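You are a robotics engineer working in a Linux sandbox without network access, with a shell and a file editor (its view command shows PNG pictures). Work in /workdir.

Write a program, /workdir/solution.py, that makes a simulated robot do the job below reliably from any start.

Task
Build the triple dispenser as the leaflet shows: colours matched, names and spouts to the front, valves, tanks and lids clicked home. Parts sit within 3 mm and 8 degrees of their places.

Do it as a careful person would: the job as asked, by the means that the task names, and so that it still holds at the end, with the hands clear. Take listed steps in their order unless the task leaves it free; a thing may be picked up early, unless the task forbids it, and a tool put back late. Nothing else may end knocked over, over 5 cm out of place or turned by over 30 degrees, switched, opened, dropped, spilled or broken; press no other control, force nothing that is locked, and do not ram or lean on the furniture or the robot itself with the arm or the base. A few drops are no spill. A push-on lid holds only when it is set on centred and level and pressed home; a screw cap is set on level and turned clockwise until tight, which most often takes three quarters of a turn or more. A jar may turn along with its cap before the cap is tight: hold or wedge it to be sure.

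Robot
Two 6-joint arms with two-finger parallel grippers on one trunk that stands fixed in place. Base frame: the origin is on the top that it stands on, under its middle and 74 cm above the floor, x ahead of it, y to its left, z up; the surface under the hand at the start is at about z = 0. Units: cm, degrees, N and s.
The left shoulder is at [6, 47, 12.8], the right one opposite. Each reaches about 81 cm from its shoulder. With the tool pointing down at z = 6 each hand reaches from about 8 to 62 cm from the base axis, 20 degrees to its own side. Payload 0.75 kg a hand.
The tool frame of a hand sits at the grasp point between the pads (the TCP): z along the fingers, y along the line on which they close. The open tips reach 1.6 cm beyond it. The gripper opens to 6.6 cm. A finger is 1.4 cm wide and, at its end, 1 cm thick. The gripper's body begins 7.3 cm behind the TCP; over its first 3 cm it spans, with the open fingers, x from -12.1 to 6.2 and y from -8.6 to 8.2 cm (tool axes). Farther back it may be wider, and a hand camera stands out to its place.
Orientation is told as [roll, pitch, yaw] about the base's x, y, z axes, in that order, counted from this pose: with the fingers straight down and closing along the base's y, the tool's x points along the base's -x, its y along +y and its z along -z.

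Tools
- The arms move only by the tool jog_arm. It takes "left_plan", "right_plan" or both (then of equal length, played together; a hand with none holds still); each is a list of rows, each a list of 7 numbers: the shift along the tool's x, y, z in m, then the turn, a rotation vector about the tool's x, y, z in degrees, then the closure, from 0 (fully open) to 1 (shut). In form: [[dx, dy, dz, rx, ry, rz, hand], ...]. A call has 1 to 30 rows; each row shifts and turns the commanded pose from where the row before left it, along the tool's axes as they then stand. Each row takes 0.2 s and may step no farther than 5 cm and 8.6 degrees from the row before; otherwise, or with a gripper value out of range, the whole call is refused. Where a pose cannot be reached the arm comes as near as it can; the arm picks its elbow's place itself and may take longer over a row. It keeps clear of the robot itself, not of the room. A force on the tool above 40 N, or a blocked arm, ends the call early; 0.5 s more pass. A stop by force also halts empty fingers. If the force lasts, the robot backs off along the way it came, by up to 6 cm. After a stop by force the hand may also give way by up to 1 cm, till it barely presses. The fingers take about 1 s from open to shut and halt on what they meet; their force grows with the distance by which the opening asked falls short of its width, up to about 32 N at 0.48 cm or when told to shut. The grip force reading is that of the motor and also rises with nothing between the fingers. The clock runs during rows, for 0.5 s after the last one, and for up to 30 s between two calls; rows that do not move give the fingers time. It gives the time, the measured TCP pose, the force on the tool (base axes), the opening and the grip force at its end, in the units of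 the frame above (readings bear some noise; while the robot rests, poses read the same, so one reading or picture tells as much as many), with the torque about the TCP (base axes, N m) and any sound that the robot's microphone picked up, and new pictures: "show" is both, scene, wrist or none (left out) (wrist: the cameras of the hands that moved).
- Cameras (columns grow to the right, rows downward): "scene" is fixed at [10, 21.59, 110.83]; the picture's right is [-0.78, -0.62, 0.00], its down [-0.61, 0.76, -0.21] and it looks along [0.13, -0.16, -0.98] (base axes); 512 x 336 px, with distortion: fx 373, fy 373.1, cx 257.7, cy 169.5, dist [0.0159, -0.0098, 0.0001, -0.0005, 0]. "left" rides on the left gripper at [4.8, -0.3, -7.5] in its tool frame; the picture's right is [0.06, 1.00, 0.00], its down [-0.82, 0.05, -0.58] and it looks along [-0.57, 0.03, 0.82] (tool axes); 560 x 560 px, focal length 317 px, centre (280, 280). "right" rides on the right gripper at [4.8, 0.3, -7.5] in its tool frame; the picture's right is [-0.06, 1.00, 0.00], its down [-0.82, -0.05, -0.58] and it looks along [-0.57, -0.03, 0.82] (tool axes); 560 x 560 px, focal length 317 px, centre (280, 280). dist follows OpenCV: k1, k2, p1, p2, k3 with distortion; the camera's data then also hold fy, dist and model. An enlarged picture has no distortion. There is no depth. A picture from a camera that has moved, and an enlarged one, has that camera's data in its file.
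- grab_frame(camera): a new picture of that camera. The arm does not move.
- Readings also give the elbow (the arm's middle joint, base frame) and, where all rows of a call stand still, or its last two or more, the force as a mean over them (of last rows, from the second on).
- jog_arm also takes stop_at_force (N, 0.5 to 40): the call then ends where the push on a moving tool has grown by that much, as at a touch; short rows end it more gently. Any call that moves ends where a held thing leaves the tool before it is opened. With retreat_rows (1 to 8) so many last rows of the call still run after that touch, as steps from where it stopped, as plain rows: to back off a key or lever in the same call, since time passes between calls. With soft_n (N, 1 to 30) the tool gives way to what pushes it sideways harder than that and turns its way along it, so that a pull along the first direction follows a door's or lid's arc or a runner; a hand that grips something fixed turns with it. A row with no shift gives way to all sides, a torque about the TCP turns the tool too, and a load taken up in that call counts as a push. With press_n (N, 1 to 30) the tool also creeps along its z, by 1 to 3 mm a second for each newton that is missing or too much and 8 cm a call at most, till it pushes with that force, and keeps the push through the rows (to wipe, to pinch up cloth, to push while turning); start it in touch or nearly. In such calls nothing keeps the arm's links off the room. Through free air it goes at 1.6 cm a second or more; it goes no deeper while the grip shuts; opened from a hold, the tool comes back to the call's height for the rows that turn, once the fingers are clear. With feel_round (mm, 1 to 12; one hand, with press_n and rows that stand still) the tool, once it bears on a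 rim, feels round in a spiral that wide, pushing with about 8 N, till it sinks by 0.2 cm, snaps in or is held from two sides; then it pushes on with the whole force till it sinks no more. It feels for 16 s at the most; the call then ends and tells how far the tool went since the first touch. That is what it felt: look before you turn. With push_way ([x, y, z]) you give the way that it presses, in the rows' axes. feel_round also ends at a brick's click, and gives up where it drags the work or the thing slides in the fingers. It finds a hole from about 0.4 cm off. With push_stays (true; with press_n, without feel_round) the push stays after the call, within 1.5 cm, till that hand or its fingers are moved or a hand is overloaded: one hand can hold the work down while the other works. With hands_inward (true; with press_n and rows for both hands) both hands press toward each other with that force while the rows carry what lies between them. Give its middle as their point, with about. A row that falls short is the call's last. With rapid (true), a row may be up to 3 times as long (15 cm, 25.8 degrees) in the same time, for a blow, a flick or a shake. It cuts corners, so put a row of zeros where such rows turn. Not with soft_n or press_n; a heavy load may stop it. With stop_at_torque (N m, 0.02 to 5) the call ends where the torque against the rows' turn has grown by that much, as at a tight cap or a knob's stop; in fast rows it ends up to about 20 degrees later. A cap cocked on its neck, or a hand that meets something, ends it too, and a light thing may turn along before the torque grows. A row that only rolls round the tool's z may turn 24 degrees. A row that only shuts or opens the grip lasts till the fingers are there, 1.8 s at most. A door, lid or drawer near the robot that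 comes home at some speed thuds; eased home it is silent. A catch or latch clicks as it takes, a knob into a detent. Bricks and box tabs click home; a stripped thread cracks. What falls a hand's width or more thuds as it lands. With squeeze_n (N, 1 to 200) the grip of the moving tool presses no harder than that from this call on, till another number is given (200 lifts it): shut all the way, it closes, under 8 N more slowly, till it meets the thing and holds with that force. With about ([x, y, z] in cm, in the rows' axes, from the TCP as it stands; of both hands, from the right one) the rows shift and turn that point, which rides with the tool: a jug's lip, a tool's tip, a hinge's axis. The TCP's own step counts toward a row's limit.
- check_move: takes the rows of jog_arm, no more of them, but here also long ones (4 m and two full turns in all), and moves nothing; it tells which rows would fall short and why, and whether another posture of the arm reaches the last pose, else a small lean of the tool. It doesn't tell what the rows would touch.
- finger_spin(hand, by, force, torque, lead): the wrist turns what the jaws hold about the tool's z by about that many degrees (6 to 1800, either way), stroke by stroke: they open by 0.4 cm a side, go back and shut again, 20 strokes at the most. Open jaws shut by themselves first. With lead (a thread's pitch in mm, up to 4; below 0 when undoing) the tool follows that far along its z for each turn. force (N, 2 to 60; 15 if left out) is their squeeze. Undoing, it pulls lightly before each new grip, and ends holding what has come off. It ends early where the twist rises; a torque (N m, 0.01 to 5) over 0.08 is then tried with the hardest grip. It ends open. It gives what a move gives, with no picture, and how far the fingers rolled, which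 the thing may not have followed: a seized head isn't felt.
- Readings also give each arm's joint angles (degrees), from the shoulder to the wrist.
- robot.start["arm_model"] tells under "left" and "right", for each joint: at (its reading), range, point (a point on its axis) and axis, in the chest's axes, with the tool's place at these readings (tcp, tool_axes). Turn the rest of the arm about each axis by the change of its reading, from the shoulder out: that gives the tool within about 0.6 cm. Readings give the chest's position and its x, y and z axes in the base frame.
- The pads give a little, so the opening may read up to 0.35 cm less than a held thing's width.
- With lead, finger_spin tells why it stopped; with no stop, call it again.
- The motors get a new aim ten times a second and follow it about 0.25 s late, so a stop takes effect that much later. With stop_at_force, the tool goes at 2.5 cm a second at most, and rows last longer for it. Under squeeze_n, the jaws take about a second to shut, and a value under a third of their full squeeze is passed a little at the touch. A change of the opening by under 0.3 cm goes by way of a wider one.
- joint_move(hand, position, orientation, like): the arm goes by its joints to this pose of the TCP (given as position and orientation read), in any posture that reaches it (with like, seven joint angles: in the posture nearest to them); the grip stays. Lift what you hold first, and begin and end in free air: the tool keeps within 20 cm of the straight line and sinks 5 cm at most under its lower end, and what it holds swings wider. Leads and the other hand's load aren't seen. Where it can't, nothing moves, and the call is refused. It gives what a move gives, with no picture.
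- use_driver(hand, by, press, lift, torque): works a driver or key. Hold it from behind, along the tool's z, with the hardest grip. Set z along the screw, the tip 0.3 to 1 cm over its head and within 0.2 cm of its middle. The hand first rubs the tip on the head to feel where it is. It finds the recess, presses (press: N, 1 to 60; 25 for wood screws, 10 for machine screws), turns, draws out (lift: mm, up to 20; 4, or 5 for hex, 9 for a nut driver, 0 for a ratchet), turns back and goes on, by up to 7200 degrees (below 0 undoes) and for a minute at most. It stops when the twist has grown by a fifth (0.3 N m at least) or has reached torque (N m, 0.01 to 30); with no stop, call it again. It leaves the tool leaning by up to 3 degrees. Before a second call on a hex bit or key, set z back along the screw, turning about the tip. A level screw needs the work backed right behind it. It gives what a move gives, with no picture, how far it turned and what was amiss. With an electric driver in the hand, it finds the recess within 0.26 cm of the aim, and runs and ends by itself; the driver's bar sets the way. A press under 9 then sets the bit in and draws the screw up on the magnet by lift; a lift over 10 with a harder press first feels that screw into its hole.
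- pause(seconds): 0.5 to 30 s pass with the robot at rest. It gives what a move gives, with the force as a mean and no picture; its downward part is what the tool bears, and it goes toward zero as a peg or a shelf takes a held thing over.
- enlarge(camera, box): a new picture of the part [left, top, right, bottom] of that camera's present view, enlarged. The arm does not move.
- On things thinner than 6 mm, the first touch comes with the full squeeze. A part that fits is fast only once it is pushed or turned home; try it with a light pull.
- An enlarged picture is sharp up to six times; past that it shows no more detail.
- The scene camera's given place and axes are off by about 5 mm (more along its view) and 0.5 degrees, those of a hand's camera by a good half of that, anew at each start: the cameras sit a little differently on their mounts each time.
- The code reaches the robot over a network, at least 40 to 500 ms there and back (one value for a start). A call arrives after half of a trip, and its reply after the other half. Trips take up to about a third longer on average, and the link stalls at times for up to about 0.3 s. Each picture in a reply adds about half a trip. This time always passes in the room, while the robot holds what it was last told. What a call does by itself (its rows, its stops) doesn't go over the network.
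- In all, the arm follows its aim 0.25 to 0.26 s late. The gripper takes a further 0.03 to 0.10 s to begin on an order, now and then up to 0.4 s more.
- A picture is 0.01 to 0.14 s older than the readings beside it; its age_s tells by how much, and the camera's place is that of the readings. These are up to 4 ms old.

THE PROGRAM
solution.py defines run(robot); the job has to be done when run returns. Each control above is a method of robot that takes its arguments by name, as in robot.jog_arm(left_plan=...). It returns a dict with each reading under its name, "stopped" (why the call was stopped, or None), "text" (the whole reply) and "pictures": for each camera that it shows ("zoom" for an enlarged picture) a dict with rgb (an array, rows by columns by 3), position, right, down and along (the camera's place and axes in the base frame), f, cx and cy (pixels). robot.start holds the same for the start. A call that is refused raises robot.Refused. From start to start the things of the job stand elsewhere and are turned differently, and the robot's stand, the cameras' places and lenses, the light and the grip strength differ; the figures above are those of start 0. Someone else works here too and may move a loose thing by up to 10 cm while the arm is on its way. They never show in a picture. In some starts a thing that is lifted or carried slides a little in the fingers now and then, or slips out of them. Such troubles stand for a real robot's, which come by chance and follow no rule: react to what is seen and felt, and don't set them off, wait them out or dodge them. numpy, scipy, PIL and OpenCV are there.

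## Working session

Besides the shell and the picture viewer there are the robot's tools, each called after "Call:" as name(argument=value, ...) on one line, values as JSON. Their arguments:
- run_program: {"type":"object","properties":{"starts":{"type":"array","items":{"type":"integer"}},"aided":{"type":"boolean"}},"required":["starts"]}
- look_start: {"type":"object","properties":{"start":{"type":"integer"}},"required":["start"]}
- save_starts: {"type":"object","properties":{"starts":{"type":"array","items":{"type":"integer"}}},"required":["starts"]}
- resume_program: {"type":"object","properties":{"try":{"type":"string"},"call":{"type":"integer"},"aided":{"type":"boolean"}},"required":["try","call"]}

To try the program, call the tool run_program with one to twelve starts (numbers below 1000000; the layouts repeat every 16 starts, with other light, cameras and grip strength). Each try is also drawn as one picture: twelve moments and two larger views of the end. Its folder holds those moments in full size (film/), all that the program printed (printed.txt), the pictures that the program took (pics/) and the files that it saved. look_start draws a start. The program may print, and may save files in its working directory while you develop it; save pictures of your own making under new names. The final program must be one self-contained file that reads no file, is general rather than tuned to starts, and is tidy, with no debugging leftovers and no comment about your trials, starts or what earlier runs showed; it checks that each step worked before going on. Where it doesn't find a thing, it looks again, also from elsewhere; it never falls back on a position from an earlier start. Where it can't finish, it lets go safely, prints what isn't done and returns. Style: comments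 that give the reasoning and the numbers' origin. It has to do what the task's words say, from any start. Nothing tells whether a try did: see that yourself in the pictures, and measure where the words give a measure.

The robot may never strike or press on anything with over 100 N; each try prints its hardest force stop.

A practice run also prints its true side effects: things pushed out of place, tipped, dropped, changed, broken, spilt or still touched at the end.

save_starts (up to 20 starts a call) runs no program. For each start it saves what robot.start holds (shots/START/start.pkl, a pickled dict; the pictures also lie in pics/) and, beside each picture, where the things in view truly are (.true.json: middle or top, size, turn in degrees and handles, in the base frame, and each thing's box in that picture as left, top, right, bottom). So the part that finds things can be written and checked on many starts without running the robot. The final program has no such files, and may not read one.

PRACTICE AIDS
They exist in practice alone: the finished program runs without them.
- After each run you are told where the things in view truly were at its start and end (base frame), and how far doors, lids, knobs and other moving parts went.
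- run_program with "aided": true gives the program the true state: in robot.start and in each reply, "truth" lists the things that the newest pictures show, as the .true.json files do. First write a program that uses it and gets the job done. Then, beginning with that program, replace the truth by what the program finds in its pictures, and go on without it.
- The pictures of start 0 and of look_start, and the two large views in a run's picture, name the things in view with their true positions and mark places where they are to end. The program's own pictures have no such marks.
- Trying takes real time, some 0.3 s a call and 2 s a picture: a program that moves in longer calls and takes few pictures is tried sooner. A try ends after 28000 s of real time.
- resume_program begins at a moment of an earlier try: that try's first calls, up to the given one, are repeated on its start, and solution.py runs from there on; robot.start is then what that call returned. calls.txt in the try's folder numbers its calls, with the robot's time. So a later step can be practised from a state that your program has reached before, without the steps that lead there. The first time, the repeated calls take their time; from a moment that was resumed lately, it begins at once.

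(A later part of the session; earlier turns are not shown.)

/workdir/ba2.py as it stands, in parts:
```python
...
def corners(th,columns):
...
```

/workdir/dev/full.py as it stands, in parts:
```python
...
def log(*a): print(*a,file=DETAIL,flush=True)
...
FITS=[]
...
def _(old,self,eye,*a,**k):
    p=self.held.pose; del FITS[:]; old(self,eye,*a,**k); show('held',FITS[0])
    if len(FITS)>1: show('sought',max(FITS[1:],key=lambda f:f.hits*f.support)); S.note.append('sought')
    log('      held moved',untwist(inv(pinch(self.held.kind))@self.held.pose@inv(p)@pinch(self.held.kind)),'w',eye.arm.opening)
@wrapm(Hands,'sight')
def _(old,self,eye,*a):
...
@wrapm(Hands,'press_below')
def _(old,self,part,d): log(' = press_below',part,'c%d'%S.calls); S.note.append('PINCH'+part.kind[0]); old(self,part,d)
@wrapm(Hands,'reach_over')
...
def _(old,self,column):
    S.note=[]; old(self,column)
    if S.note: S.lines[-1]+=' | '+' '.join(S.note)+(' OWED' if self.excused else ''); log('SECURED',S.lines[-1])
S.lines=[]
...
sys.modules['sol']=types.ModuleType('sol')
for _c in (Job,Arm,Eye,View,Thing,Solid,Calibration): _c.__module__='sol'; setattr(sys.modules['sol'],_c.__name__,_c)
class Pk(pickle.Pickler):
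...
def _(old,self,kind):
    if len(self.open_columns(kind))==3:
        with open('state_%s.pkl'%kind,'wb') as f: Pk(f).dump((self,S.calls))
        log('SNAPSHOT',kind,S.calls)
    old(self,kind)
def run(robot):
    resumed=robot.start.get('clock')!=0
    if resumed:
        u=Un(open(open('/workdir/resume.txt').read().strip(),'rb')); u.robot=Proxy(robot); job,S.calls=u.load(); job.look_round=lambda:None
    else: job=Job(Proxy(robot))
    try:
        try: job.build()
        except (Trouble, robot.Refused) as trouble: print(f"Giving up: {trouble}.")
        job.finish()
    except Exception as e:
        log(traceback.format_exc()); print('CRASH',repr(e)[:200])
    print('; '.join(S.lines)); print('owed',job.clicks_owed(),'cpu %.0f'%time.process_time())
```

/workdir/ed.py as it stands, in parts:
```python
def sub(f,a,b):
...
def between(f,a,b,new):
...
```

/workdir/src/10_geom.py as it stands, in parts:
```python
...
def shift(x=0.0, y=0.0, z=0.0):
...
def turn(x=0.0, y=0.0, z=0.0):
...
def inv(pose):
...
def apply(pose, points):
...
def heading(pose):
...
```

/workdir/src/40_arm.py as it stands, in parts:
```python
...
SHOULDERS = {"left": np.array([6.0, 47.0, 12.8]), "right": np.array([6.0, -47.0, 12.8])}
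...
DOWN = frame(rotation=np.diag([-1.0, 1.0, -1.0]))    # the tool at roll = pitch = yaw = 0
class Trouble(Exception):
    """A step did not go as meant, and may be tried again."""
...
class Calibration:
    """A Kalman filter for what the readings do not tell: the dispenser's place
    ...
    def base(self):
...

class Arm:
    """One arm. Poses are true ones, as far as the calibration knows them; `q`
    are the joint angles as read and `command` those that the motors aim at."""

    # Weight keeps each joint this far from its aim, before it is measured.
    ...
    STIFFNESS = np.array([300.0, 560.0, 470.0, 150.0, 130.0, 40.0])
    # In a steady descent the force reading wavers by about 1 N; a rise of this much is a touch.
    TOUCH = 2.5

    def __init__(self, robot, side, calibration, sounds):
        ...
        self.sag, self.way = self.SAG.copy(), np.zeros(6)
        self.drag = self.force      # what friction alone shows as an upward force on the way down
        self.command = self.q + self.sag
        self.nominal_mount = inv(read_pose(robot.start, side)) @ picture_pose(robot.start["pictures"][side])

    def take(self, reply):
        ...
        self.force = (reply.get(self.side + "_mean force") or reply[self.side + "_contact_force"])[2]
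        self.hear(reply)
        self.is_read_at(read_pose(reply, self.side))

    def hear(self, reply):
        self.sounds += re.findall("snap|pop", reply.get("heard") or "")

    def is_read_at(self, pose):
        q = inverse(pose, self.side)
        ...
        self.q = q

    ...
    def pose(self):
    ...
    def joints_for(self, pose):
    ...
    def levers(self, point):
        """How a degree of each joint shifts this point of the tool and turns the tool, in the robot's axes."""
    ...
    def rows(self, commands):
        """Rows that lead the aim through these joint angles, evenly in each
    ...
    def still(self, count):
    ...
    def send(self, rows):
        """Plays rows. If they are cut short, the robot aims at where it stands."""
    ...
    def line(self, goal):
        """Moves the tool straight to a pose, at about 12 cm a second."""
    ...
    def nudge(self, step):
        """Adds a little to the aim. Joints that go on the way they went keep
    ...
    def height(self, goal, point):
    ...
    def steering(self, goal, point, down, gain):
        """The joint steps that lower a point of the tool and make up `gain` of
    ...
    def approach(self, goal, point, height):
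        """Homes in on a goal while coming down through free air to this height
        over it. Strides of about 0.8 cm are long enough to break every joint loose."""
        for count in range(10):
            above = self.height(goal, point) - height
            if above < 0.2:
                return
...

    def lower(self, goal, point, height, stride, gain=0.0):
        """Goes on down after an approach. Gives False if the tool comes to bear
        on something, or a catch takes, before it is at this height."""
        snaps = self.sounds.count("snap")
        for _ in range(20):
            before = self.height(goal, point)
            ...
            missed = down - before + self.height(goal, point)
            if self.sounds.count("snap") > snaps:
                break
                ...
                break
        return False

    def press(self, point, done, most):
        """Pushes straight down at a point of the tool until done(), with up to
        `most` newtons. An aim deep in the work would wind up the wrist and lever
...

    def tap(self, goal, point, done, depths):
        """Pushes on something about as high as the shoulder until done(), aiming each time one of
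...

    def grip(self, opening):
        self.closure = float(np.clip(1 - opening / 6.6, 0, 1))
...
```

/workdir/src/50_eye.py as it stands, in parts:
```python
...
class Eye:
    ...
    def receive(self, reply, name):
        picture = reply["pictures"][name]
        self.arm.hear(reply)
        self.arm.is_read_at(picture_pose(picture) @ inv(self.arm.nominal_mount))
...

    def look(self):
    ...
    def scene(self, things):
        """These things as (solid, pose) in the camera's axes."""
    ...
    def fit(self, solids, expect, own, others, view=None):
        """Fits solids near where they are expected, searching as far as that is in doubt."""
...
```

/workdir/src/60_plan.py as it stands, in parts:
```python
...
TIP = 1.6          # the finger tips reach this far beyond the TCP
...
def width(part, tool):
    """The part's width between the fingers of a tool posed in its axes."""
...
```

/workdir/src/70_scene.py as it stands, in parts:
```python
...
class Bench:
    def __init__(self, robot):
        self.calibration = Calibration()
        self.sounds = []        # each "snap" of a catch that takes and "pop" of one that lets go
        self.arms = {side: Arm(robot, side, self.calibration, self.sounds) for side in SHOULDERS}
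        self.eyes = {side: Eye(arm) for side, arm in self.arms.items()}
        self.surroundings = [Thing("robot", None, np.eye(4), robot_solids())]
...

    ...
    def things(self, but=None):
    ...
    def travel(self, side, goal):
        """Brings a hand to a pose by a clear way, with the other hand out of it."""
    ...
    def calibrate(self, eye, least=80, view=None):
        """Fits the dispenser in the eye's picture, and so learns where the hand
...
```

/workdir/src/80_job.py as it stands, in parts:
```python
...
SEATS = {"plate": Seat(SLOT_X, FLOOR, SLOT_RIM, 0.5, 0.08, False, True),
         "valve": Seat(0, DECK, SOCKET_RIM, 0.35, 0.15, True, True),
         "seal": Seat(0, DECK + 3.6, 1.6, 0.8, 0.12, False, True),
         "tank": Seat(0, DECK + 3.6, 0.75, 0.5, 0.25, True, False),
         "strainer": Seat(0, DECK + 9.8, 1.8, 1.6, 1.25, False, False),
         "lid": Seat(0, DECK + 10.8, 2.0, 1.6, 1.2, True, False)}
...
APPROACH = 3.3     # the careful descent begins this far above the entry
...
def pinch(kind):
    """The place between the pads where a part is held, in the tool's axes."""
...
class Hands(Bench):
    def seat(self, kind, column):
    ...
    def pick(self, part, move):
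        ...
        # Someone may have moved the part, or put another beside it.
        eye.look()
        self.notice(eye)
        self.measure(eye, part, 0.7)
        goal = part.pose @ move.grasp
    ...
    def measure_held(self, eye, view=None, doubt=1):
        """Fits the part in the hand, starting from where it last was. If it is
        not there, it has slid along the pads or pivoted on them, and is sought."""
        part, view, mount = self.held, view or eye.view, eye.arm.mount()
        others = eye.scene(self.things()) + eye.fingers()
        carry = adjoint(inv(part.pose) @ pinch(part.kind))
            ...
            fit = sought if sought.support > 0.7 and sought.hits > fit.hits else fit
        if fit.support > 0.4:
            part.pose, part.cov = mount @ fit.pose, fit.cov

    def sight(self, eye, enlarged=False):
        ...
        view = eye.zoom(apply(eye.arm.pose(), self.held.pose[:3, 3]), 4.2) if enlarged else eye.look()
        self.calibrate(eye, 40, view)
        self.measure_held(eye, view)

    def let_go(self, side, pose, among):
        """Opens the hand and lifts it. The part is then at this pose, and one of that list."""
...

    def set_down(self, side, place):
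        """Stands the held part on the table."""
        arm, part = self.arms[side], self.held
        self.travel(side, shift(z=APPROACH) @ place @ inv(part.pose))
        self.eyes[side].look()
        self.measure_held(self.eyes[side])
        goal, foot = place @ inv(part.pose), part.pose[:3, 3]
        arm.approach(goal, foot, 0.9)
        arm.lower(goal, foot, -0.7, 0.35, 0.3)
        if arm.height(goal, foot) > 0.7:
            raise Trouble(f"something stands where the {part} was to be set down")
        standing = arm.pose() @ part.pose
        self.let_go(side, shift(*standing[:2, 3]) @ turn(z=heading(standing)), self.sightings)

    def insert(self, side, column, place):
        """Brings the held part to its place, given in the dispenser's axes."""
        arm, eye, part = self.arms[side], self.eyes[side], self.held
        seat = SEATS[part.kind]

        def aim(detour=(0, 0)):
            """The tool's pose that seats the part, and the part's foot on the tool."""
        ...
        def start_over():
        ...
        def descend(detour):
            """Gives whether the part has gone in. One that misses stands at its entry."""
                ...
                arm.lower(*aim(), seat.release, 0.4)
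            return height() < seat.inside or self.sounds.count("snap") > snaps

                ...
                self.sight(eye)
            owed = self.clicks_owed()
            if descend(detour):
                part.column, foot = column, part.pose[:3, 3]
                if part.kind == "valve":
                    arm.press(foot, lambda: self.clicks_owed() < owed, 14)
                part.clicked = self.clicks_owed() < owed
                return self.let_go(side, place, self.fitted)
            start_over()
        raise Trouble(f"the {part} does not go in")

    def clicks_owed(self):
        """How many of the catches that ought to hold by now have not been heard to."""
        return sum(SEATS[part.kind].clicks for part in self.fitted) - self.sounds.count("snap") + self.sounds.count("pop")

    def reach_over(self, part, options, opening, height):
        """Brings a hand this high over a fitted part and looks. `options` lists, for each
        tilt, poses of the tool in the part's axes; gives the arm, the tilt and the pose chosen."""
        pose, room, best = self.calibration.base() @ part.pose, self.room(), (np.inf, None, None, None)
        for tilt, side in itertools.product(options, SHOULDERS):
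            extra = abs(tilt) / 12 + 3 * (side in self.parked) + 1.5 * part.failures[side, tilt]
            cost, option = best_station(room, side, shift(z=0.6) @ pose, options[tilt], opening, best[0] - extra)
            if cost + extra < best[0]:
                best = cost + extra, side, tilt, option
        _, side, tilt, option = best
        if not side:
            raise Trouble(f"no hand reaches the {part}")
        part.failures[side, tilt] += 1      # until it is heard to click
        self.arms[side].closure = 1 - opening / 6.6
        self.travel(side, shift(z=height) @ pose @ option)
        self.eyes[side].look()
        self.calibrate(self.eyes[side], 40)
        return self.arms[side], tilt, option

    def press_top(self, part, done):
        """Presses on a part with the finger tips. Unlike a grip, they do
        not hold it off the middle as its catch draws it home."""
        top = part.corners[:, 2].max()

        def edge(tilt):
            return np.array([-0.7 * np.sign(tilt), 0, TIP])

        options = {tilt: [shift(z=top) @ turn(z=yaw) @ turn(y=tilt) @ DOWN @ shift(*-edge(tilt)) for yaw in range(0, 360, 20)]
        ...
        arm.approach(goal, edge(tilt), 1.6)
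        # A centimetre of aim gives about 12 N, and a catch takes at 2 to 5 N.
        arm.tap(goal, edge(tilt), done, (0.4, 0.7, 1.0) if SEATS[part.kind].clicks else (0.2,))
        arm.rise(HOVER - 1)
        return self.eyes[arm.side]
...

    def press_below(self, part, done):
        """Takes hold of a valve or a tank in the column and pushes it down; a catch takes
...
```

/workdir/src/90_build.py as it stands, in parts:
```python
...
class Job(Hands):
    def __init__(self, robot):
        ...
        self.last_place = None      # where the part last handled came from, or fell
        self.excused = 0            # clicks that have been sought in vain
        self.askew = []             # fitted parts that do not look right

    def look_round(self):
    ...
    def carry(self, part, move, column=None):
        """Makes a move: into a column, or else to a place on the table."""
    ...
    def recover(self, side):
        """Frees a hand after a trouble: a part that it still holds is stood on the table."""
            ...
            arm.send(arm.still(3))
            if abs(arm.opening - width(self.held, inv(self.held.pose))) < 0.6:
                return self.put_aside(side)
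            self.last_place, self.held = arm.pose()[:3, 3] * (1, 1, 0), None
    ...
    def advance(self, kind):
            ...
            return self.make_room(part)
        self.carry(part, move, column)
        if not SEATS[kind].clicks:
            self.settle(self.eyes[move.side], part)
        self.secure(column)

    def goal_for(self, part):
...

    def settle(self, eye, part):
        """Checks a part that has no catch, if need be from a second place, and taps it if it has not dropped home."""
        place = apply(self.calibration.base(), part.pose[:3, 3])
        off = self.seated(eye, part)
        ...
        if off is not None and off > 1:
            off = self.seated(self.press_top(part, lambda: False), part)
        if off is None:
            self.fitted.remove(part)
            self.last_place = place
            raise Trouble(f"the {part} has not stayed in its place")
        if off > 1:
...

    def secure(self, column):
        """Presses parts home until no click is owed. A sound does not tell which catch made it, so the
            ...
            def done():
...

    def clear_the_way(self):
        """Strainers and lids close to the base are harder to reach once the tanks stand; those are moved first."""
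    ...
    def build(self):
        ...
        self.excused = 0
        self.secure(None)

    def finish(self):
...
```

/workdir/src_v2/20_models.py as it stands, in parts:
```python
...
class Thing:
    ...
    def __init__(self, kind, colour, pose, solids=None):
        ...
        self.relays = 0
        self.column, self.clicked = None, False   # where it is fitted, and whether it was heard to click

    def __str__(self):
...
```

```bash
cd /workdir && cp -r src src_v3 && cat > e.py <<'E'
from ed import *
A='src/40_arm.py'
sub(A,'''    # In a steady descent the force reading wavers by about 1 N; a rise of this much is a touch.
    TOUCH = 2.5
''','''    # On the way down, friction reads as an upward force of about 3 N that wavers by 1 N; a rise of 2.5 N is a touch.
    DRAG, TOUCH = 3.0, 2.5
''')
sub(A,'''        self.drag = self.force      # what friction alone shows as an upward force on the way down
''','''        self.drag = self.DRAG       # as read in the present descent
''')
sub(A,'''    def is_read_at(self, pose):''','''    def listen(self):
        """A function that tells whether a catch has taken since now."""
        start = len(self.sounds)
        return lambda: "snap" in self.sounds[start:]

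    def is_read_at(self, pose):''')
between(A,'''        for count in range(10):
            above = self.height(goal, point) - height
''','''    def lower(''','''        self.drag = self.DRAG
        for count in range(10):
            above = self.height(goal, point) - height
            if above < 0.2:
                return
            step = self.steering(goal, point, above / np.ceil(above / 0.95), 0.75)
            # A shoulder or elbow that has to turn back must first be led across its friction.
            way, band, lead = np.sign(step), self.band(self.q), self.command - self.sag - self.q
            step += (way * band - lead) * (way * lead < 0) * (np.abs(step) > 0.15) * (0, 1, 1, 0, 0, 0)
            # The waist sticks and then jumps, so it is only told where it belongs.
            step[0] = self.joints_for(goal)[0] + self.sag[0] - self.command[0]
            self.nudge(step)
            if self.force > self.drag + 3 * self.TOUCH:
                break
            self.drag = max(self.drag, self.force) if count else self.force
        raise Trouble(f"the {self.side} hand met something on its way down")

''')
sub(A,'''        snaps = self.sounds.count("snap")
        for _ in range(20):''','''        snapped = self.listen()
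        for _ in range(20):''')
sub(A,'''if self.sounds.count("snap") > snaps:''','''if snapped():''')
between(A,'''    def tap(''','''    def grip(''','''    def tap(self, goal, point, done, forces):
        """Pushes on something about as high as the shoulder until done(), with one of these forces
        after the other. There the shoulder alone moves the tool straight down and up, so no other
        joint drags it sideways. Each push is one call, as the aim drifts between calls."""
        shoulder, lever = np.eye(6)[1], -self.levers(point)[2, 1]
        down, newton = shoulder / lever, shoulder * np.degrees(lever) / self.STIFFNESS
        # With its aim in the middle of its friction, the wrist yields to either side at under 2 N.
        relax = -self.way * self.band(self.q) * (0, 0, 0, 1, 1, 1)
        for count in range(10):
            above = self.height(goal, point) - 0.45
            if above < 0.1 or done() or self.force > self.drag + 3 * self.TOUCH:
                break
            self.nudge(down * min(above, 0.45) + (0 if count else relax))
        level = self.command + down * min(self.height(goal, point), 0.55)
        clear = level - 1.5 * down - 2 * self.band(self.q) * shoulder
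        for force in forces:
            push = [] if done() else [level + force * newton - short * down for short in (0.7, 0.5, 0.3, 0.1, 0)]
            self.send(self.rows(push) + self.still(1) + self.rows([clear]) + self.still(2))
            if done():
                break
        self.way = -shoulder

''')
sub('src/20_models.py','''        self.column, self.clicked = None, False   # where it is fitted, and whether it was heard to click
''','''        self.column = None                        # where it is fitted
''')
J='src/80_job.py'
sub(J,'''        eye.look()
        self.measure_held(eye, doubt=4)
''','''        eye.look()
        self.measure_held(eye, doubt=4)
''')
between(J,'''        """Fits the part in the hand, starting''','''        others = eye.scene(self.things())''','''        """Fits the part in the hand, starting from where it last was. If it is
        not there, it has slid along the pads or pivoted on them, and is sought."""
        part, view, mount = self.held, view or eye.view, eye.arm.mount()
''')
sub(J,'''        if fit.support > 0.4:
            part.pose, part.cov = mount @ fit.pose, fit.cov
''','''        if abs(eye.arm.opening - width(part, inv(part.pose))) > 0.5 or (fit.support < 0.4 and fit.seen > 25):
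            # It may hang by its very top, and is reckoned to until it has been set down.
            tool = eye.arm.pose()
            hang = apply(tool, (0, 0, TIP))[2] + 0.3 - apply(tool @ part.pose, part.corners)[:, 2].max()
            part.pose = inv(tool) @ shift(z=min(hang, 0)) @ tool @ part.pose
            raise Trouble(f"the {part} has slipped")
        part.pose, part.cov = mount @ fit.pose, fit.cov
''')
between(J,'''    def set_down(''','''    def insert(''','''    def set_down(self, side, place):
        """Stands the held part on the table. It goes on down till the part bears, however that may have slid."""
        arm, part = self.arms[side], self.held
        goal, foot = place @ inv(part.pose), part.pose[:3, 3]
        self.travel(side, shift(z=APPROACH) @ goal)
        arm.approach(goal, foot, 0.9)
        arm.lower(goal, foot, -0.5 - apply(goal, (0, 0, TIP))[2], 0.35, 0.3)
        if arm.height(goal, foot) > 0.7:
            raise Trouble(f"something stands where the {part} was to be set down")
        standing = arm.pose() @ part.pose
        self.let_go(side, shift(*standing[:2, 3]) @ turn(z=heading(standing)), self.sightings)

''')
sub(J,'''        seat = SEATS[part.kind]

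''','''        seat, snapped = SEATS[part.kind], arm.listen()

''')
sub(J,'''            snaps = self.sounds.count("snap")
''','')
sub(J,'''or self.sounds.count("snap") > snaps''','''or snapped()''')
between(J,'''            owed = self.clicks_owed()
''','''    def reach_over(''','''            if descend(detour):
                if part.kind == "valve":
                    arm.press(aim()[1], snapped, 14)
                part.column = column
                return self.let_go(side, self.seat(part.kind, column), self.fitted)
            start_over()
        raise Trouble(f"the {part} does not go in")

''')
sub(J,'''    def press_top(self, part, done):''','''    def press_top(self, part, forces):''')
sub(J,'''        top = part.corners[:, 2].max()

''','''        top, snapped = part.corners[:, 2].max(), self.arms["left"].listen()

''')
sub(J,'''        # A centimetre of aim gives about 12 N, and a catch takes at 2 to 5 N.
        arm.tap(goal, edge(tilt), done, (0.4, 0.7, 1.0) if SEATS[part.kind].clicks else (0.2,))
''','''        arm.tap(goal, edge(tilt), snapped, forces)
''')
E
python3 e.py; grep -n "listen\|sounds" src/*.py
```

```text
src/40_arm.py:130:    def __init__(self, robot, side, calibration, sounds):
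src/40_arm.py:131:        self.robot, self.side, self.calibration, self.sounds = robot, side, calibration, sounds
src/40_arm.py:146:        self.sounds += re.findall("snap|pop", reply.get("heard") or "")
src/40_arm.py:148:    def listen(self):
src/40_arm.py:150:        start = len(self.sounds)
src/40_arm.py:151:        return lambda: "snap" in self.sounds[start:]
src/40_arm.py:305:        snapped = self.listen()
src/70_scene.py:19:        self.sounds = []        # each "snap" of a catch that takes and "pop" of one that lets go
src/70_scene.py:20:        self.arms = {side: Arm(robot, side, self.calibration, self.sounds) for side in SHOULDERS}
src/80_job.py:135:        seat, snapped = SEATS[part.kind], arm.listen()
src/80_job.py:200:        top, snapped = part.corners[:, 2].max(), self.arms["left"].listen()
src/90_build.py:204:            start = len(self.sounds)
src/90_build.py:207:                return self.clicks_owed() <= self.excused or "snap" in self.sounds[start:]
src/90_build.py:216:            if "snap" in self.sounds[start:]:
src/90_build.py:219:            if "pop" in self.sounds[start:]:
```

```bash
cd /workdir && cat > e.py <<'E'
from ed import *
A='src/40_arm.py'
between(A,'''    def hear(self, reply):''','''    def is_read_at(''','')
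sub(A,'''class Arm:
''','''class Ear:
    """Keeps each "snap" of a catch that takes and each "pop" of one that lets go."""

    def __init__(self):
        self.sounds = []

    def hear(self, reply):
        self.sounds += re.findall("snap|pop", reply.get("heard") or "")

    def listen(self, sound="snap"):
        """A function that tells how often a sound has come since now."""
        start = len(self.sounds)
        return lambda: self.sounds[start:].count(sound)


class Arm:
''')
sub(A,'''calibration, sounds):
        self.robot, self.side, self.calibration, self.sounds = robot, side, calibration, sounds''','''calibration, ear):
        self.robot, self.side, self.calibration, self.ear = robot, side, calibration, ear''')
sub(A,"self.hear(reply)","self.ear.hear(reply)")
sub(A,"self.listen()","self.ear.listen()")
sub('src/50_eye.py',"self.arm.hear(reply)","self.arm.ear.hear(reply)")
S='src/70_scene.py'
between(S,'''        self.calibration = Calibration()''','''        self.eyes = {''','''        self.calibration, self.ear = Calibration(), Ear()
        self.arms = {side: Arm(robot, side, self.calibration, self.ear) for side in SHOULDERS}
''')
J='src/80_job.py'
sub(J,"arm.listen()","self.ear.listen()")
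sub(J,'self.arms["left"].listen()',"self.ear.listen()")
sub(J,'''        self.measure_held(eye, doubt=4)
''','''        if not self.measure_held(eye, doubt=4):
            raise Trouble(f"the {part} has slipped")
''')
sub(J,'''        self.calibrate(eye, 40, view)
        self.measure_held(eye, view)
''','''        self.calibrate(eye, 40, view)
        if not self.measure_held(eye, view):
            raise Trouble(f"the {self.held} has slipped")
''')
sub(J,'''If it is
        not there, it has slid along the pads or pivoted on them, and is sought."""''','''If it is not there, it has
        slid along the pads or pivoted on them, and is sought. Gives whether it is still held well."""''')
sub(J,'''            raise Trouble(f"the {part} has slipped")
        part.pose, part.cov = mount @ fit.pose, fit.cov
''','''            return False
        part.pose, part.cov = mount @ fit.pose, fit.cov
        return True
''')
sub(J,'''        goal, foot = place @ inv(part.pose), part.pose[:3, 3]
        self.travel(side, shift(z=APPROACH) @ goal)
''','''        self.travel(side, shift(z=APPROACH) @ place @ inv(part.pose))
        self.eyes[side].look()
        self.measure_held(self.eyes[side])
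        goal, foot = place @ inv(part.pose), part.pose[:3, 3]
        if arm.height(goal, foot) < APPROACH - 1.2:
            arm.line(shift(z=APPROACH) @ goal)
''')
between(J,'''    def press_below(''',None,'''    def press_below(self, part):
        """Takes hold of a valve or a tank in the column and pushes it down. The hand leans in from
        the front, clear of the lid. It holds a valve 1.3 cm before its middle, clear of the tank,
        and a tank at its very foot, where it has the least leverage on the valve."""
        point, place = pinch(part.kind)[:3, 3], (-1.3, 0, 2.2) if part.kind == "valve" else (0, 0, 1.0)
        options = {tilt: [shift(*place) @ turn(y=tilt) @ DOWN @ shift(*-point)] for tilt in range(-32, -72, -8)}
        top = self.topmost(part.column)
        clear = max(apply(top.pose, top.corners)[:, 2].max() - part.pose[2, 3] + 2.7 - place[2], APPROACH)
        arm, _, option = self.reach_over(part, options, 6.6, clear)
        snapped = self.ear.listen()

        def goal():
            return self.calibration.base() @ part.pose @ option

        arm.line(shift(z=APPROACH) @ goal())
        self.eyes[arm.side].look()
        self.calibrate(self.eyes[arm.side], 40)
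        arm.approach(goal(), point, 0.9)
        arm.lower(goal(), point, 0.1, 0.4, 0.6)
        arm.grip(0)
        held = abs(arm.opening - width(part, option)) < 0.5
        if held:
            arm.press(point, snapped, 12)
        arm.grip(6.6)
        arm.line(shift(z=clear) @ goal())
        if not held:
            raise Trouble(f"the fingers did not close on the {part}")

    def topmost(self, column):
        """The part last put on a column."""
        return [part for part in self.fitted if part.column == column][-1]

    def press_home(self, part):
        """A catch takes when its part is pushed directly or through one that lies loose on it, but not
        through one that is fast. It needs 3 to 4 N, and the less it gets, the less the column is levered."""
        top = self.topmost(part.column)
        if part.kind == "valve" or (top is not part and SEATS[top.kind].clicks):
            self.press_below(part)
        else:
            self.press_top(top, (2.5, 4, 5.5, 7.5, 10, 13))
''')
sub(J,'''        part.failures[side, tilt] += 1      # until it is heard to click
''','''        part.failures[side, tilt] += 1      # until it has been pressed
''')
B='src/90_build.py'
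sub(B,'''        self.excused = 0            # clicks that have been sought in vain
''','''        self.doubts = {}            # parts whose catches may not hold, ranked from the likeliest
        self.pops = self.ear.listen("pop")
        self.unheard = 0            # catches that proved fast without a sound
''')
sub(B,'''        self.carry(part, move, column)
        if not SEATS[kind].clicks:
            self.settle(self.eyes[move.side], part)
        self.secure(column)
''','''        snapped = self.ear.listen()
        self.carry(part, move, column)
        if SEATS[kind].clicks and not snapped():
            self.doubts[part] = 0
            self.secure(column)
        if not (SEATS[kind].clicks and snapped()):
            self.settle(part)
        self.secure(column)
''')
between(B,'''    def settle(''','''        place = apply(self.calibration.base(), part.pose[:3, 3])''','''    def settle(self, part):
        """Checks a part that has not clicked, if need be from a second place, and taps it if it has not dropped home."""
        eye = self.eyes[min(SHOULDERS, key=lambda side: side in self.parked)]
''')
sub(B,"self.press_top(part, lambda: False)","self.press_top(part, (4,))")
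sub(B,'''            self.fitted.remove(part)
''','''            self.fitted.remove(part)
            self.doubts.pop(part, None)
''')
between(B,'''    def secure(''','''    def clear_the_way(''','''    def clicks_owed(self):
        """How many of the catches that ought to hold by now are not known to."""
        sounds = self.ear.sounds
        return sum(SEATS[part.kind].clicks for part in self.fitted) + sounds.count("pop") - sounds.count("snap") - self.unheard

    def secure(self, column):
        """Presses parts home until no click is owed. A pop does not tell which catch let go. A valve's does so
        most easily, as it has the whole column for a lever; a second pop is most likely the tank's above it."""
        for _ in range(12):
            for part in self.fitted if self.pops() else ():
                ranks = {"valve": 1, "tank": 3, "lid": 4} if part.column == column else {"valve": 2 if self.pops() == 1 else 5}
                if part.kind in ranks:
                    self.doubts[part] = min(ranks[part.kind], self.doubts.get(part, np.inf))
            self.pops = self.ear.listen("pop")
            if self.clicks_owed() <= 0 or not self.doubts:
                # What stays silent under a full push was fast already; the microphone may miss a click.
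                self.doubts, self.unheard = {}, self.unheard + self.clicks_owed()
                return
            part = min(self.doubts, key=self.doubts.get)
            column = part.column
            try:
                self.press_home(part)
                part.failures.clear()
                del self.doubts[part]
            except Trouble as trouble:
                print(f"Going on: {trouble}.")
                self.doubts[part] += 1.5
                for side in set(SHOULDERS) - self.parked:
                    self.recover(side)

''')
sub(B,'''        self.excused = 0
        self.secure(None)
''','''        self.secure(None)
''')
sub(B,'''            if abs(arm.opening - width(self.held, inv(self.held.pose))) < 0.6:
''','''            if arm.opening > 0.3:
''')
D='dev/full.py'
sub(D,"def _(old,self,part,d): log(' = press_below',part,'c%d'%S.calls); S.note.append('PINCH'+part.kind[0]); old(self,part,d)","def _(old,self,part): log(' = press_below',part,'c%d'%S.calls); S.note.append('PINCH'+part.kind[0]); old(self,part)")
sub(D,"p=self.held.pose; del FITS[:]; old(self,eye,*a,**k);","p=self.held.pose; del FITS[:]; r=old(self,eye,*a,**k);")
sub(D,"'w',eye.arm.opening)\n","'w',eye.arm.opening,r); return r\n")
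sub(D,"S.note=[]; old(self,column)\n    if S.note: S.lines[-1]+=' | '+' '.join(S.note)+(' OWED' if self.excused else '');","S.note=[]; u=self.unheard; old(self,column)\n    if S.note: S.lines[-1]+=' | '+' '.join(S.note)+(' OWED' if self.doubts else '')+(' UNHEARD' if u!=self.unheard else '');")
sub(D,"(Job,Arm,Eye,","(Job,Ear,Arm,Eye,")
sub(D,"        with open('state_%s.pkl'%kind,'wb') as f: Pk(f).dump((self,S.calls))\n","        p,self.pops=self.pops,None\n        with open('state_%s.pkl'%kind,'wb') as f: Pk(f).dump((self,S.calls))\n        self.pops=p\n")
sub(D,"job.look_round=lambda:None","job.look_round=lambda:None; job.pops=job.ear.listen('pop')")
E
python3 e.py && python3 build.py dev/full.py && cat sim.py | head -60
```

```text
# offline kinematic simulator: perfect arms, truth instead of vision. usage: sim.py first last [verbose]
from hv import *
import time,io,contextlib,traceback
CLOUD=collections.defaultdict(list)
for st in range(16):
    for k,P in true_things(st): CLOUD[k].append(P[:2,3])
START=start_of(0)
BASES={0:(36.5,10,57.4,13.4),1:(31.5,5,51.7,6.9),12:(36.5,10,57.2,9.7),2:(31.5,15,52.8,14.8),3:(36.5,10,56.7,17.3),4:(36.5,10,56.9,6.5),5:(36.5,10,56.4,18.2),9:(31.5,15,47.8,6.9)}
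def guess(st):
    T=[Thing(k,'blue',P) for k,P in true_things(st)]; pts=np.concatenate([apply(t.pose,t.corners) for t in T]); best=[]
    for bx in(31.5,36.5):
        for by in (0,5,10,15):
            g=Room([Thing('b',None,shift(bx,by),base_solids(dict(zip(COLOURS,(8.5,0,-8.5)))))],None).distance(pts)
            for lx in (16,18,20,22):
                for ly in (0,-5,5,-9,9): best.append((min(g,2)+min(1.5,Room([Thing('l',None,shift(bx+lx,by+ly),leaflet_solids())],None).distance(pts))-.01*lx-.001*abs(ly),bx,by,bx+lx,by+ly))
    return max(best)[1:]
if os.path.exists('bases.pkl'): BASES=pickle.load(open('bases.pkl','rb'))
else:
    for st in range(16): BASES.setdefault(st,guess(st))
    pickle.dump(BASES,open('bases.pkl','wb'))
class W: pass
def fits(part,others,margin):
    x,y=part.pose[:2,3]
    r=min(norm((x-6,y-47)),norm((x-6,y+47)))
    return 15<r<63 and x>10 and Room(others,None).distance(apply(part.pose,part.corners))>margin
def make(seed):
    rng=np.random.default_rng(seed); W.rng=rng
    b=Job(Rob(START)); b.columns=dict(zip(COLOURS,(8.5,0,-8.5)))
    if seed in BASES: bx,by,lx,ly=BASES[seed]
    else: bx,by=rng.choice((31.5,36.5)),rng.choice((0,5,10,15)); lx,ly=bx+rng.uniform(16,22),by+rng.uniform(-9,9)
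    b.calibration.state[:]=0; b.calibration.state[:4]=bx,by,0,0
    b.surroundings.append(Thing('leaflet',None,shift(lx,ly)@turn(z=0 if seed in BASES else rng.uniform(-6,6)),leaflet_solids()))
    W.parts=[]; n=collections.Counter(); perm={k:rng.permutation(3) for k in STEPS}
    def add(k,P): return Thing(k,PLAIN.get(k,COLOURS[perm[k][n[k]%3]]),P)
    if seed in BASES:
        for k,P in true_things(seed): W.parts.append(add(k,P)); n[k]+=1
    for k in STEPS:
        while n[k]<3:
            p=add(k,shift(*(CLOUD[k][rng.integers(len(CLOUD[k]))]+rng.normal(0,2.5,2)))@turn(z=rng.uniform(-180,180)))
            if fits(p,b.fixed()+W.parts,2.5): W.parts.append(p); n[k]+=1
    for p in W.parts: p.evidence=50; p.front_known=p.kind!='plate' or rng.random()<.6
    b.sightings=list(W.parts); b.believe(); W.job=b; W.calls=0; W.log=[]; W.hit=[]; W.moved=0
    for a in b.arms.values(): a.robot=None
    return b
LIM=np.array([[-175,-104,2,-175,-105,-172],[175,70,178,175,126,172]])
def goto(a,q,check=True):
    b=W.job
    if (q<LIM[0]).any() or (q>LIM[1]).any(): W.hit.append('LIMIT %s'%np.round(q)); raise Trouble('limit')
    if check:
        pts=hand_points(round(min(a.opening,6.6*(1-a.closure)) if not b.held else a.opening,1))
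        if b.held: pts=np.r_[pts,apply(b.held.pose,b.held.corners[::3])]
        room=b.room(); g0=min(room.clearance(a.q,a.side,pts)[0],room.clearance(q,a.side,pts)[0])
        for u in np.linspace(a.q,q,int(np.abs(q-a.q).max()/3)+2)[1:-1]:
            g=room.clearance(u,a.side,pts)[0]
            if g<min(0.2,g0-.15): W.hit.append('GAP %.1f'%g); break
    a.q=q.copy(); a.command=q.copy()
def follow(a,ws):
    W.calls+=1
    if not W.job.held: a.opening=6.6*(1-a.closure)
    for q in ws: goto(a,q)
```

Call:
run_program(starts=[123,124], aided=true)

```text
start 123: the program ran to its end; ended at 1085 s after 742 calls; force stops 0; side effects: none; picture: runs/041_start123/film.png
truly, at the start (base frame, cm): name plate middle [17.8, -23.3, 1.2], turned 150.0 degrees; rubber seal middle [53.9, 3.9, 0.5], turned -169.0 degrees; strainer middle [49.8, -16.3, 1.5], turned -50.0 degrees; name plate middle [53.0, -25.2, 1.2], turned -170.0 degrees; rubber seal middle [50.7, 56.0, 0.5], turned -76.0 degrees; strainer middle [16.0, 2.0, 1.5], turned 50.0 degrees; name plate middle [24.6, -20.6, 1.2], turned 104.0 degrees; rubber seal middle [52.5, 17.2, 0.5], turned 21.0 degrees; strainer middle [46.5, 0.8, 1.5], turned 20.0 degrees; dosing valve middle [30.9, 50.6, 2.6], turned 137.0 degrees; dispenser tank middle [54.5, 39.5, 4.0], turned -112.0 degrees; tank lid middle [44.1, -35.7, 1.2], turned -118.0 degrees; dosing valve middle [33.2, 29.0, 2.6], turned -62.0 degrees; dispenser tank middle [46.5, 50.1, 4.0], turned -101.0 degrees; tank lid middle [36.1, -11.5, 1.2], turned 175.0 degrees; dosing valve middle [31.6, 39.4, 2.6], turned -82.0 degrees
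truly, at the end (base frame, cm): name plate middle [27.3, 18.5, 1.8], turned -90.0 degrees; rubber seal middle [36.5, 1.5, 6.9], turned 149.0 degrees; strainer middle [36.5, 1.4, 14.1], turned -32.0 degrees; name plate middle [27.3, 10.0, 1.8], turned -90.0 degrees; name plate middle [27.3, 1.5, 1.8], turned -90.0 degrees; strainer middle [36.5, 9.9, 14.1], turned -24.0 degrees; dosing valve middle [35.2, 18.5, 5.4], turned -90.0 degrees; dispenser tank middle [36.5, 18.5, 10.4], turned -146.0 degrees; tank lid middle [36.5, 18.5, 14.8], turned -17.0 degrees; dosing valve middle [35.2, 10.0, 5.4], turned -90.0 degrees; dispenser tank middle [36.5, 10.0, 10.4], turned -142.0 degrees; tank lid middle [36.5, 10.0, 14.9], turned -127.0 degrees; dosing valve middle [35.2, 1.5, 5.4], turned -90.0 degrees; dispenser tank middle [36.5, 1.5, 10.4], turned -153.0 degrees; tank lid middle [36.5, 1.5, 14.8], turned 162.0 degrees
base [36.84  9.78 -0.08 -0.30] n 17 least 13 fronts? 1 t 88.4
Trying again: the left arm ended early: stopped in row 9 (left hand): the held thing left the tool; the commanded pose is now the measured one.
Going on: the right hand does not reach that far.
The dispenser is built.
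o.pla r0 x2; g.pla r-16 x2; b.pla r-40 x2 sought wedge0; green valve l0 TROUBLE c167 thud; g.val l0 snap; o.val l0 x2 sought snap; b.val l0 sought snap; sea l0; sea l0; sea l-24; b.tan l0 | TOPt snap .; g.tan l0 | TOPt snap .; o.tan l-8 | TOPt . snap .; str l0 x2; str r-16; str r-40 pop | PINCHv snap; o.lid r-16 | TOPl . . snap .; g.lid r-32 | TOPl . . snap .; b.lid r0 relay; b.lid l0 x2 | TOPl snap .
owed 0 cpu 188

start 124: the program ran to its end; ended at 1171 s after 745 calls; force stops 0; side effects: none; picture: runs/041_start124/film.png
truly, at the start (base frame, cm): name plate middle [17.5, 3.0, 1.2], turned -28.0 degrees; rubber seal middle [25.0, 48.5, 0.5], turned 35.0 degrees; strainer middle [50.3, 24.6, 1.5], turned -146.0 degrees; name plate middle [54.1, -11.5, 1.2], turned -109.0 degrees; rubber seal middle [43.5, 23.2, 0.5], turned -110.0 degrees; strainer middle [45.4, 1.8, 1.5], turned -66.0 degrees; name plate middle [23.6, -10.6, 1.2], turned -144.0 degrees; rubber seal middle [21.0, 21.3, 0.5], turned -178.0 degrees; strainer middle [35.2, -21.1, 1.5], turned -72.0 degrees; dosing valve middle [21.7, 37.0, 2.6], turned -4.0 degrees; dispenser tank middle [57.3, 36.3, 4.0], turned -86.0 degrees; tank lid middle [50.7, -29.9, 1.2], turned -25.0 degrees; dosing valve middle [30.9, 30.5, 2.6], turned -103.0 degrees; dispenser tank middle [54.4, 47.3, 4.0], turned -63.0 degrees; tank lid middle [31.9, -9.7, 1.2], turned -67.0 degrees; dosing valve middle [30.3, 39.6, 2.6], turned -79.0 degrees
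truly, at the end (base frame, cm): name plate middle [27.3, 18.5, 1.8], turned -90.0 degrees; name plate middle [27.3, 10.0, 1.8], turned -90.0 degrees; rubber seal middle [36.5, 1.6, 6.9], turned 168.0 degrees; strainer middle [36.5, 10.0, 14.1], turned -108.0 degrees; name plate middle [27.3, 1.5, 1.8], turned -90.0 degrees; dosing valve middle [35.2, 18.5, 5.4], turned -90.0 degrees; dispenser tank middle [36.5, 18.5, 10.4], turned -139.0 degrees; tank lid middle [36.5, 18.5, 14.8], turned 80.0 degrees; dosing valve middle [35.2, 10.0, 5.4], turned -90.0 degrees; dispenser tank middle [36.5, 10.0, 10.4], turned -125.0 degrees; tank lid middle [36.5, 10.0, 14.8], turned -109.0 degrees; dosing valve middle [35.2, 1.5, 5.4], turned -90.0 degrees; dispenser tank middle [36.5, 1.5, 10.4], turned -161.0 degrees; tank lid middle [36.5, 1.5, 14.8], turned -122.0 degrees
base [36.58  9.73 -0.06 -0.31] n 18 least 19 fronts? 0 t 95.6
Trying again: the left arm ended early: out of reach, approached as far as the arm can: row 1 (row 1: the arm would meet the robot's body; short by 0.3 cm and 0.0 degrees).
The dispenser is built.
o.pla r0 x2; g.pla r-16; b.pla l0; g.val l0 snap; o.val l0 snap; blue valve l0 TROUBLE c192 ; b.val l-16 snap; sea l0; sea l0; sea l-8; g.tan l0 x2 | TOPt . snap .; b.tan l0 | TOPt snap .; o.tan l-8 x2 sought | TOPt . snap, pop . PINCHv snap pop PINCHv snap pop PINCHv snap; str l0; str r-16; str r-40; o.lid r-16 | TOPl . . . snap, pop . PINCHv snap; b.lid r0 relay; b.lid l0 | TOPl snap .; g.lid l-24 | TOPl snap .
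owed 0 cpu 160
```

```bash
cd /workdir && sed -n '/== orange tank/,/^SECURED/p' runs/041_start124/detail.txt | sed -n '/press_top/,$p' | cut -c1-130 | head -75; grep -B30 -A25 "HEARD pop" runs/041_start123/detail.txt | grep -v "fit\|held" | cut -c1-130 | tail -42
```

```text
 = press_top orange tank c434
      fit 112 base True c436 106 0.85 [ 0.01 -0.02  0.05  0.08  0.15 -0.18] [0.04 0.02 0.03]
  over left -16 [-56.26  30.07  54.06   0.42  81.21   4.18]
  approach (1.6,) from [-0.14 -0.06  3.60  0.36  0.18 -0.25]
    c437 [-0.22 -0.02  2.91  0.34  0.18 -0.27] F [ 5.70 -9.20  2.60] step [-0.05 -0.31  1.82  0.29 -1.68]
    c438 [ 0.00  0.13  2.26  0.22 -0.43  0.12] F [ 6.00 -8.60  2.40] step [ 0.00 -0.12  1.48  0.38 -1.57]
    c439 [-0.19  0.32  1.30  0.69 -0.05  0.12] F [ 5.30 -8.10  1.90] step [ 0.00 -0.03  2.18 -0.16 -1.47]
  tap
    c440 [-0.19  0.33  1.18  0.69 -0.06  0.13] F [ 4.20 -6.40  1.40] step [0.00 0.47 0.00 0.14 0.26]
    c441 [-0.22  0.42  0.97  0.72  0.29  0.16] F [-0.60  0.60 -1.30] step [0.00 0.47 0.00 0.00 0.00]
    c442 [-0.14  0.47  0.98  0.81  0.12  0.11] F [-1.20  1.80 -1.20] step [0.00 0.47 0.00 0.00 0.00]
    c443 [-0.13  0.46  0.99  0.86  0.03  0.13] F [-1.40  1.40 -0.40] step [0.00 0.47 0.00 0.00 0.00]
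    c444 [-0.18  0.44  0.96  0.76  0.20  0.18] F [-0.20 -0.40  1.50] step [0.00 0.47 0.00 0.00 0.00]
    c445 [-0.12  0.42  0.63  1.07  0.27  0.21] F [ 0.10 -0.00  2.00] step [0.00 0.47 0.00 0.00 0.00]
    c446 [-0.14  0.41  0.19  1.63  0.70  0.17] F [-4.40  6.40 -1.50] step [0.00 0.19 0.00 0.00 0.00]
    push c447 [-0.13  0.35  1.63  0.11 -0.28  0.20]
   HEARD snap, pop c448
    push c448 [-0.18  0.55  1.89  0.03 -0.56  0.16]
 = press_below orange valve c449
      fit 113 base True c451 193 0.90 [ 0.07 -0.01 -0.03 -0.05  0.06  0.19] [0.03 0.02 0.01]
  over left -40 [-70.84  26.65  71.36  41.22  71.88 -80.58]
      fit 114 base True c453 322 0.91 [-0.08  0.01 -0.09 -0.07  0.59  0.44] [0.02 0.01 0.01]
  approach (0.9,) from [ 0.04 -0.21  3.25 -0.33 -0.26 -0.02]
    c454 [ 0.05 -0.02  2.65 -0.17 -0.23  0.27] F [ 0.20 -1.20  2.50] step [ 0.12  0.41  0.90  0.50 -0.74]
    c455 [ 0.00  0.03  1.77  0.06 -0.13  0.11] F [-0.20  0.20  2.00] step [-0.00  0.61  0.68  0.39 -0.95]
    c456 [-0.06  0.04  0.95  0.14  0.06  0.02] F [ 0.20 -1.20  2.30] step [-0.00  0.72  0.54  0.51 -0.93]
  lower [0.10 0.40 0.60] from [-0.06  0.04  0.95  0.14  0.06  0.02] drag 2.5
    c457 [-0.05  0.02  0.55  0.07  0.06 -0.03] F [-0.10 -1.30  2.10] step [ 0.00  0.39  0.20  0.38 -0.43]
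    c458 [ 0.03  0.06  0.12 -0.07 -0.23  0.18] F [ 0.20 -1.30  2.30] step [ 0.00  0.39  0.19  0.35 -0.40]
   HEARD snap c459
  press 12
  pressed 1
   HEARD pop c460
 = press_below orange valve c461
      fit 115 base True c463 196 0.91 [ 0.09 -0.00 -0.03 -0.10  0.01 -0.27] [0.03 0.02 0.01]
  over left -40 [-70.87  26.64  71.52  41.09  72.48 -80.42]
      fit 116 base True c465 323 0.90 [-0.03 -0.00 -0.07 -0.29  0.21  0.19] [0.02 0.01 0.01]
  approach (0.9,) from [-0.00 -0.20  3.07  0.33  0.01  0.02]
    c466 [ 0.06 -0.09  2.48  0.32  0.02  0.11] F [-0.10 -1.20  2.00] step [-0.03  0.34  0.87  0.60 -0.74]
    c467 [ 0.04  0.01  1.68  0.32 -0.08  0.26] F [-0.00 -1.40  2.10] step [-0.00  0.39  0.89  0.46 -1.01]
    c468 [-0.03 -0.13  0.89  0.10  0.12 -0.10] F [ 0.30 -1.30  2.20] step [-0.00  0.50  0.74  0.50 -1.09]
  lower [0.10 0.40 0.60] from [-0.03 -0.13  0.89  0.10  0.12 -0.10] drag 2.2
    c469 [ 0.06  0.10  0.45  0.03 -0.28  0.08] F [ 0.10 -0.70  2.20] step [ 0.00  0.28  0.38  0.41 -0.35]
    c470 [ 0.05  0.06  0.09  0.03 -0.27  0.09] F [-0.20 -0.00  2.00] step [ 0.00  0.34  0.08  0.00 -0.38]
   HEARD snap c471
  press 12
  pressed 1
   HEARD pop c472
 = press_below orange valve c473
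      fit 117 base True c475 198 0.90 [ 0.10  0.01 -0.03 -0.08  0.01 -0.29] [0.03 0.02 0.01]
  over left -40 [-70.77  27.29  70.35  41.11  72.90 -80.27]
      fit 118 base True c477 321 0.91 [-0.06 -0.02 -0.07 -0.33  0.26  0.24] [0.02 0.01 0.01]
  approach (0.9,) from [-0.04  0.00  2.95  0.39 -0.01 -0.36]
    c478 [ 0.05 -0.06  2.26  0.47  0.02 -0.27] F [-0.40 -0.40  2.10] step [-0.05  0.55  0.50  0.54 -0.75]
    c479 [ 0.01  0.05  1.63 -0.04 -0.16  0.03] F [ 0.00 -1.20  2.10] step [-0.00  0.37  0.75  0.43 -0.91]
    c480 [ 0.03  0.07  1.00 -0.11 -0.16  0.00] F [ 0.10 -0.70  2.40] step [-0.00  0.65  0.32  0.31 -0.69]
  lower [0.10 0.40 0.60] from [ 0.03  0.07  1.00 -0.11 -0.16  0.00] drag 2.5
    c481 [ 0.04  0.04  0.55 -0.04 -0.15  0.08] F [ 0.10 -0.30  2.20] step [ 0.00  0.40  0.09  0.09 -0.36]
    c482 [ 0.03  0.00  0.19 -0.10 -0.25  0.24] F [ 0.30 -1.00  2.40] step [ 0.00  0.35  0.17  0.11 -0.39]
    c483 [ 0.04  0.00  0.02 -0.03 -0.15  0.21] F [-0.20  0.10  2.00] step [ 0.00  0.06  0.05 -0.03 -0.10]
   HEARD snap c484
  press 12
  pressed 1
SECURED o.tan l-8 x2 sought | TOPt . snap, pop . PINCHv snap pop PINCHv snap pop PINCHv snap
  approach (0.6,) from [-0.18 -0.13  3.63 -0.28  0.54  0.32]
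    c549 [-0.05  0.11  2.94 -0.26  0.22  0.12] F [0.90 1.10 1.70] step [ 0.05  0.52  0.54  0.34 -1.15]
    c550 [-0.00  0.10  2.04 -0.32  0.13 -0.10] F [1.60 1.20 1.70] step [ 0.00  0.17  1.12  0.09 -1.19]
    c551 [-0.13 -0.03  1.21 -0.36 -0.09  0.16] F [1.90 1.10 1.30] step [ 0.00  0.21  0.92  0.14 -0.97]
    c552 [-0.12 -0.06  0.70 -0.48  0.04  0.21] F [-2.80 -2.10  1.20] step [ 0.00  0.50  0.21  0.13 -0.70]
  lower [0.05 0.60 0.60] from [-0.12 -0.06  0.70 -0.48  0.04  0.21] drag 1.7
    c553 [ 0.14  0.03  0.26 -0.20 -0.75 -0.17] F [1.40 0.90 1.50] step [ 0.00  0.45  0.32  0.24 -0.77]
    c554 [ 0.06 -0.06 -0.06 -0.35 -0.48 -0.30] F [1.90 0.90 1.60] step [-0.00  0.13  0.19  0.18 -0.04]
  approach (2.8,) from [-0.03  0.02  5.33  0.86  0.05  0.05]
    c560 [-0.12 -0.14  4.33  0.06  0.12  0.15] F [4.20 7.40 1.80] step [-0.07 -0.01  2.33 -0.14 -1.56]
    c561 [ 0.05 -0.09  3.69  0.48 -0.00 -0.36] F [4.20 6.80 1.50] step [ 0.00  0.03  1.60 -0.17 -2.03]
    c562 [-0.03 -0.04  3.00  0.46 -0.17 -0.04] F [3.70 7.00 1.40] step [ 0.00  0.12  1.51  0.16 -1.69]
    c563 [-0.03 -0.07  2.87  0.54 -0.23 -0.03] F [3.40 6.30 1.50] step [ 0.00  0.05  0.32 -0.02 -0.45]
  lower [1.70 0.37 0.60] from [-0.01 -0.12  2.84  0.75 -0.35  0.05] drag 1.8
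    c565 [ 0.01 -0.01  2.82  0.84 -0.49  0.17] F [3.00 5.80 1.40] step [ 0.00  0.10  0.56  0.06 -0.82]
    c566 [ 0.02  0.06  2.71  1.00 -0.61  0.18] F [2.80 5.00 1.70] step [ 0.00  0.10  0.47 -0.01 -0.51]
    c567 [-0.03 -0.01  2.16  0.84 -0.48  0.21] F [3.20 5.40 1.10] step [-0.00  0.10  0.40 -0.04 -0.32]
    c568 [-0.04  0.02  2.09  1.05 -0.54  0.19] F [2.50 4.70 1.60] step [ 0.00  0.13  0.43 -0.08 -0.51]
    c569 [-0.07  0.03  1.74  1.17 -0.53  0.28] F [3.20 6.30 2.50] step [ 0.00  0.13  0.38 -0.13 -0.41]
  lower [1.25 0.40] from [-0.07  0.03  1.74  1.17 -0.53  0.28] drag 1.8
   HEARD pop c570
    c570 [-0.10 -0.00  1.38  1.17 -0.53  0.31] F [2.80 5.00 1.50] step [-0.00  0.10  0.60 -0.03 -0.70]
    c571 [-0.08  0.04  1.38  1.30 -0.53  0.28] F [2.40 4.60 1.90] step [ 0.00  0.03  0.18 -0.01 -0.22]
    c572 [-0.14  0.00  1.17  1.22 -0.47  0.29] F [2.10 4.60 1.60] step [-0.00  0.03  0.19 -0.01 -0.22]
DONE str r-40 pop
 = press_below green valve c575
  over right -56 [ 77.70  53.71  30.43 -53.67  81.43  84.49]
  approach (0.9,) from [-0.08  0.23  2.99  0.07 -0.28 -0.21]
    c580 [ 0.07  0.07  2.42 -0.43 -0.72 -0.35] F [0.40 1.90 1.80] step [ 0.04  0.24  1.00 -0.60 -0.31]
    c581 [-0.02 -0.07  1.23 -1.10 -0.34  0.32] F [0.60 2.40 1.40] step [ 0.00  0.18  0.96 -0.01 -0.63]
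    c582 [-0.03 -0.18  0.80 -1.02 -0.34 -0.19] F [-1.10 -4.30  0.90] step [ 0.00  0.26  0.83 -0.14 -0.34]
  lower [0.10 0.40 0.60] from [-0.03 -0.18  0.80 -1.02 -0.34 -0.19] drag 1.8
    c583 [ 0.02 -0.03  0.67 -0.21 -0.53 -0.32] F [0.20 1.30 1.70] step [-0.00  0.35  0.11 -0.16 -0.50]
    c584 [ 0.00 -0.04  0.30 -0.20 -0.53 -0.41] F [0.40 1.40 1.60] step [-0.00  0.20  0.34 -0.07 -0.40]
    c585 [-0.04  0.04  0.11 -0.25 -0.32 -0.10] F [0.60 2.30 1.60] step [-0.00  0.11  0.16 -0.05 -0.24]
   HEARD snap c586
  press 12
  pressed 1
SECURED str r-40 pop | PINCHv snap
SNAPSHOT lid 589

== orange lid [ 41.90 -25.80] right tilt -16 cost 3.3 -> orange t842 c589 [57.19 33.13 55.80  0.66 75.08 -2.39]
```

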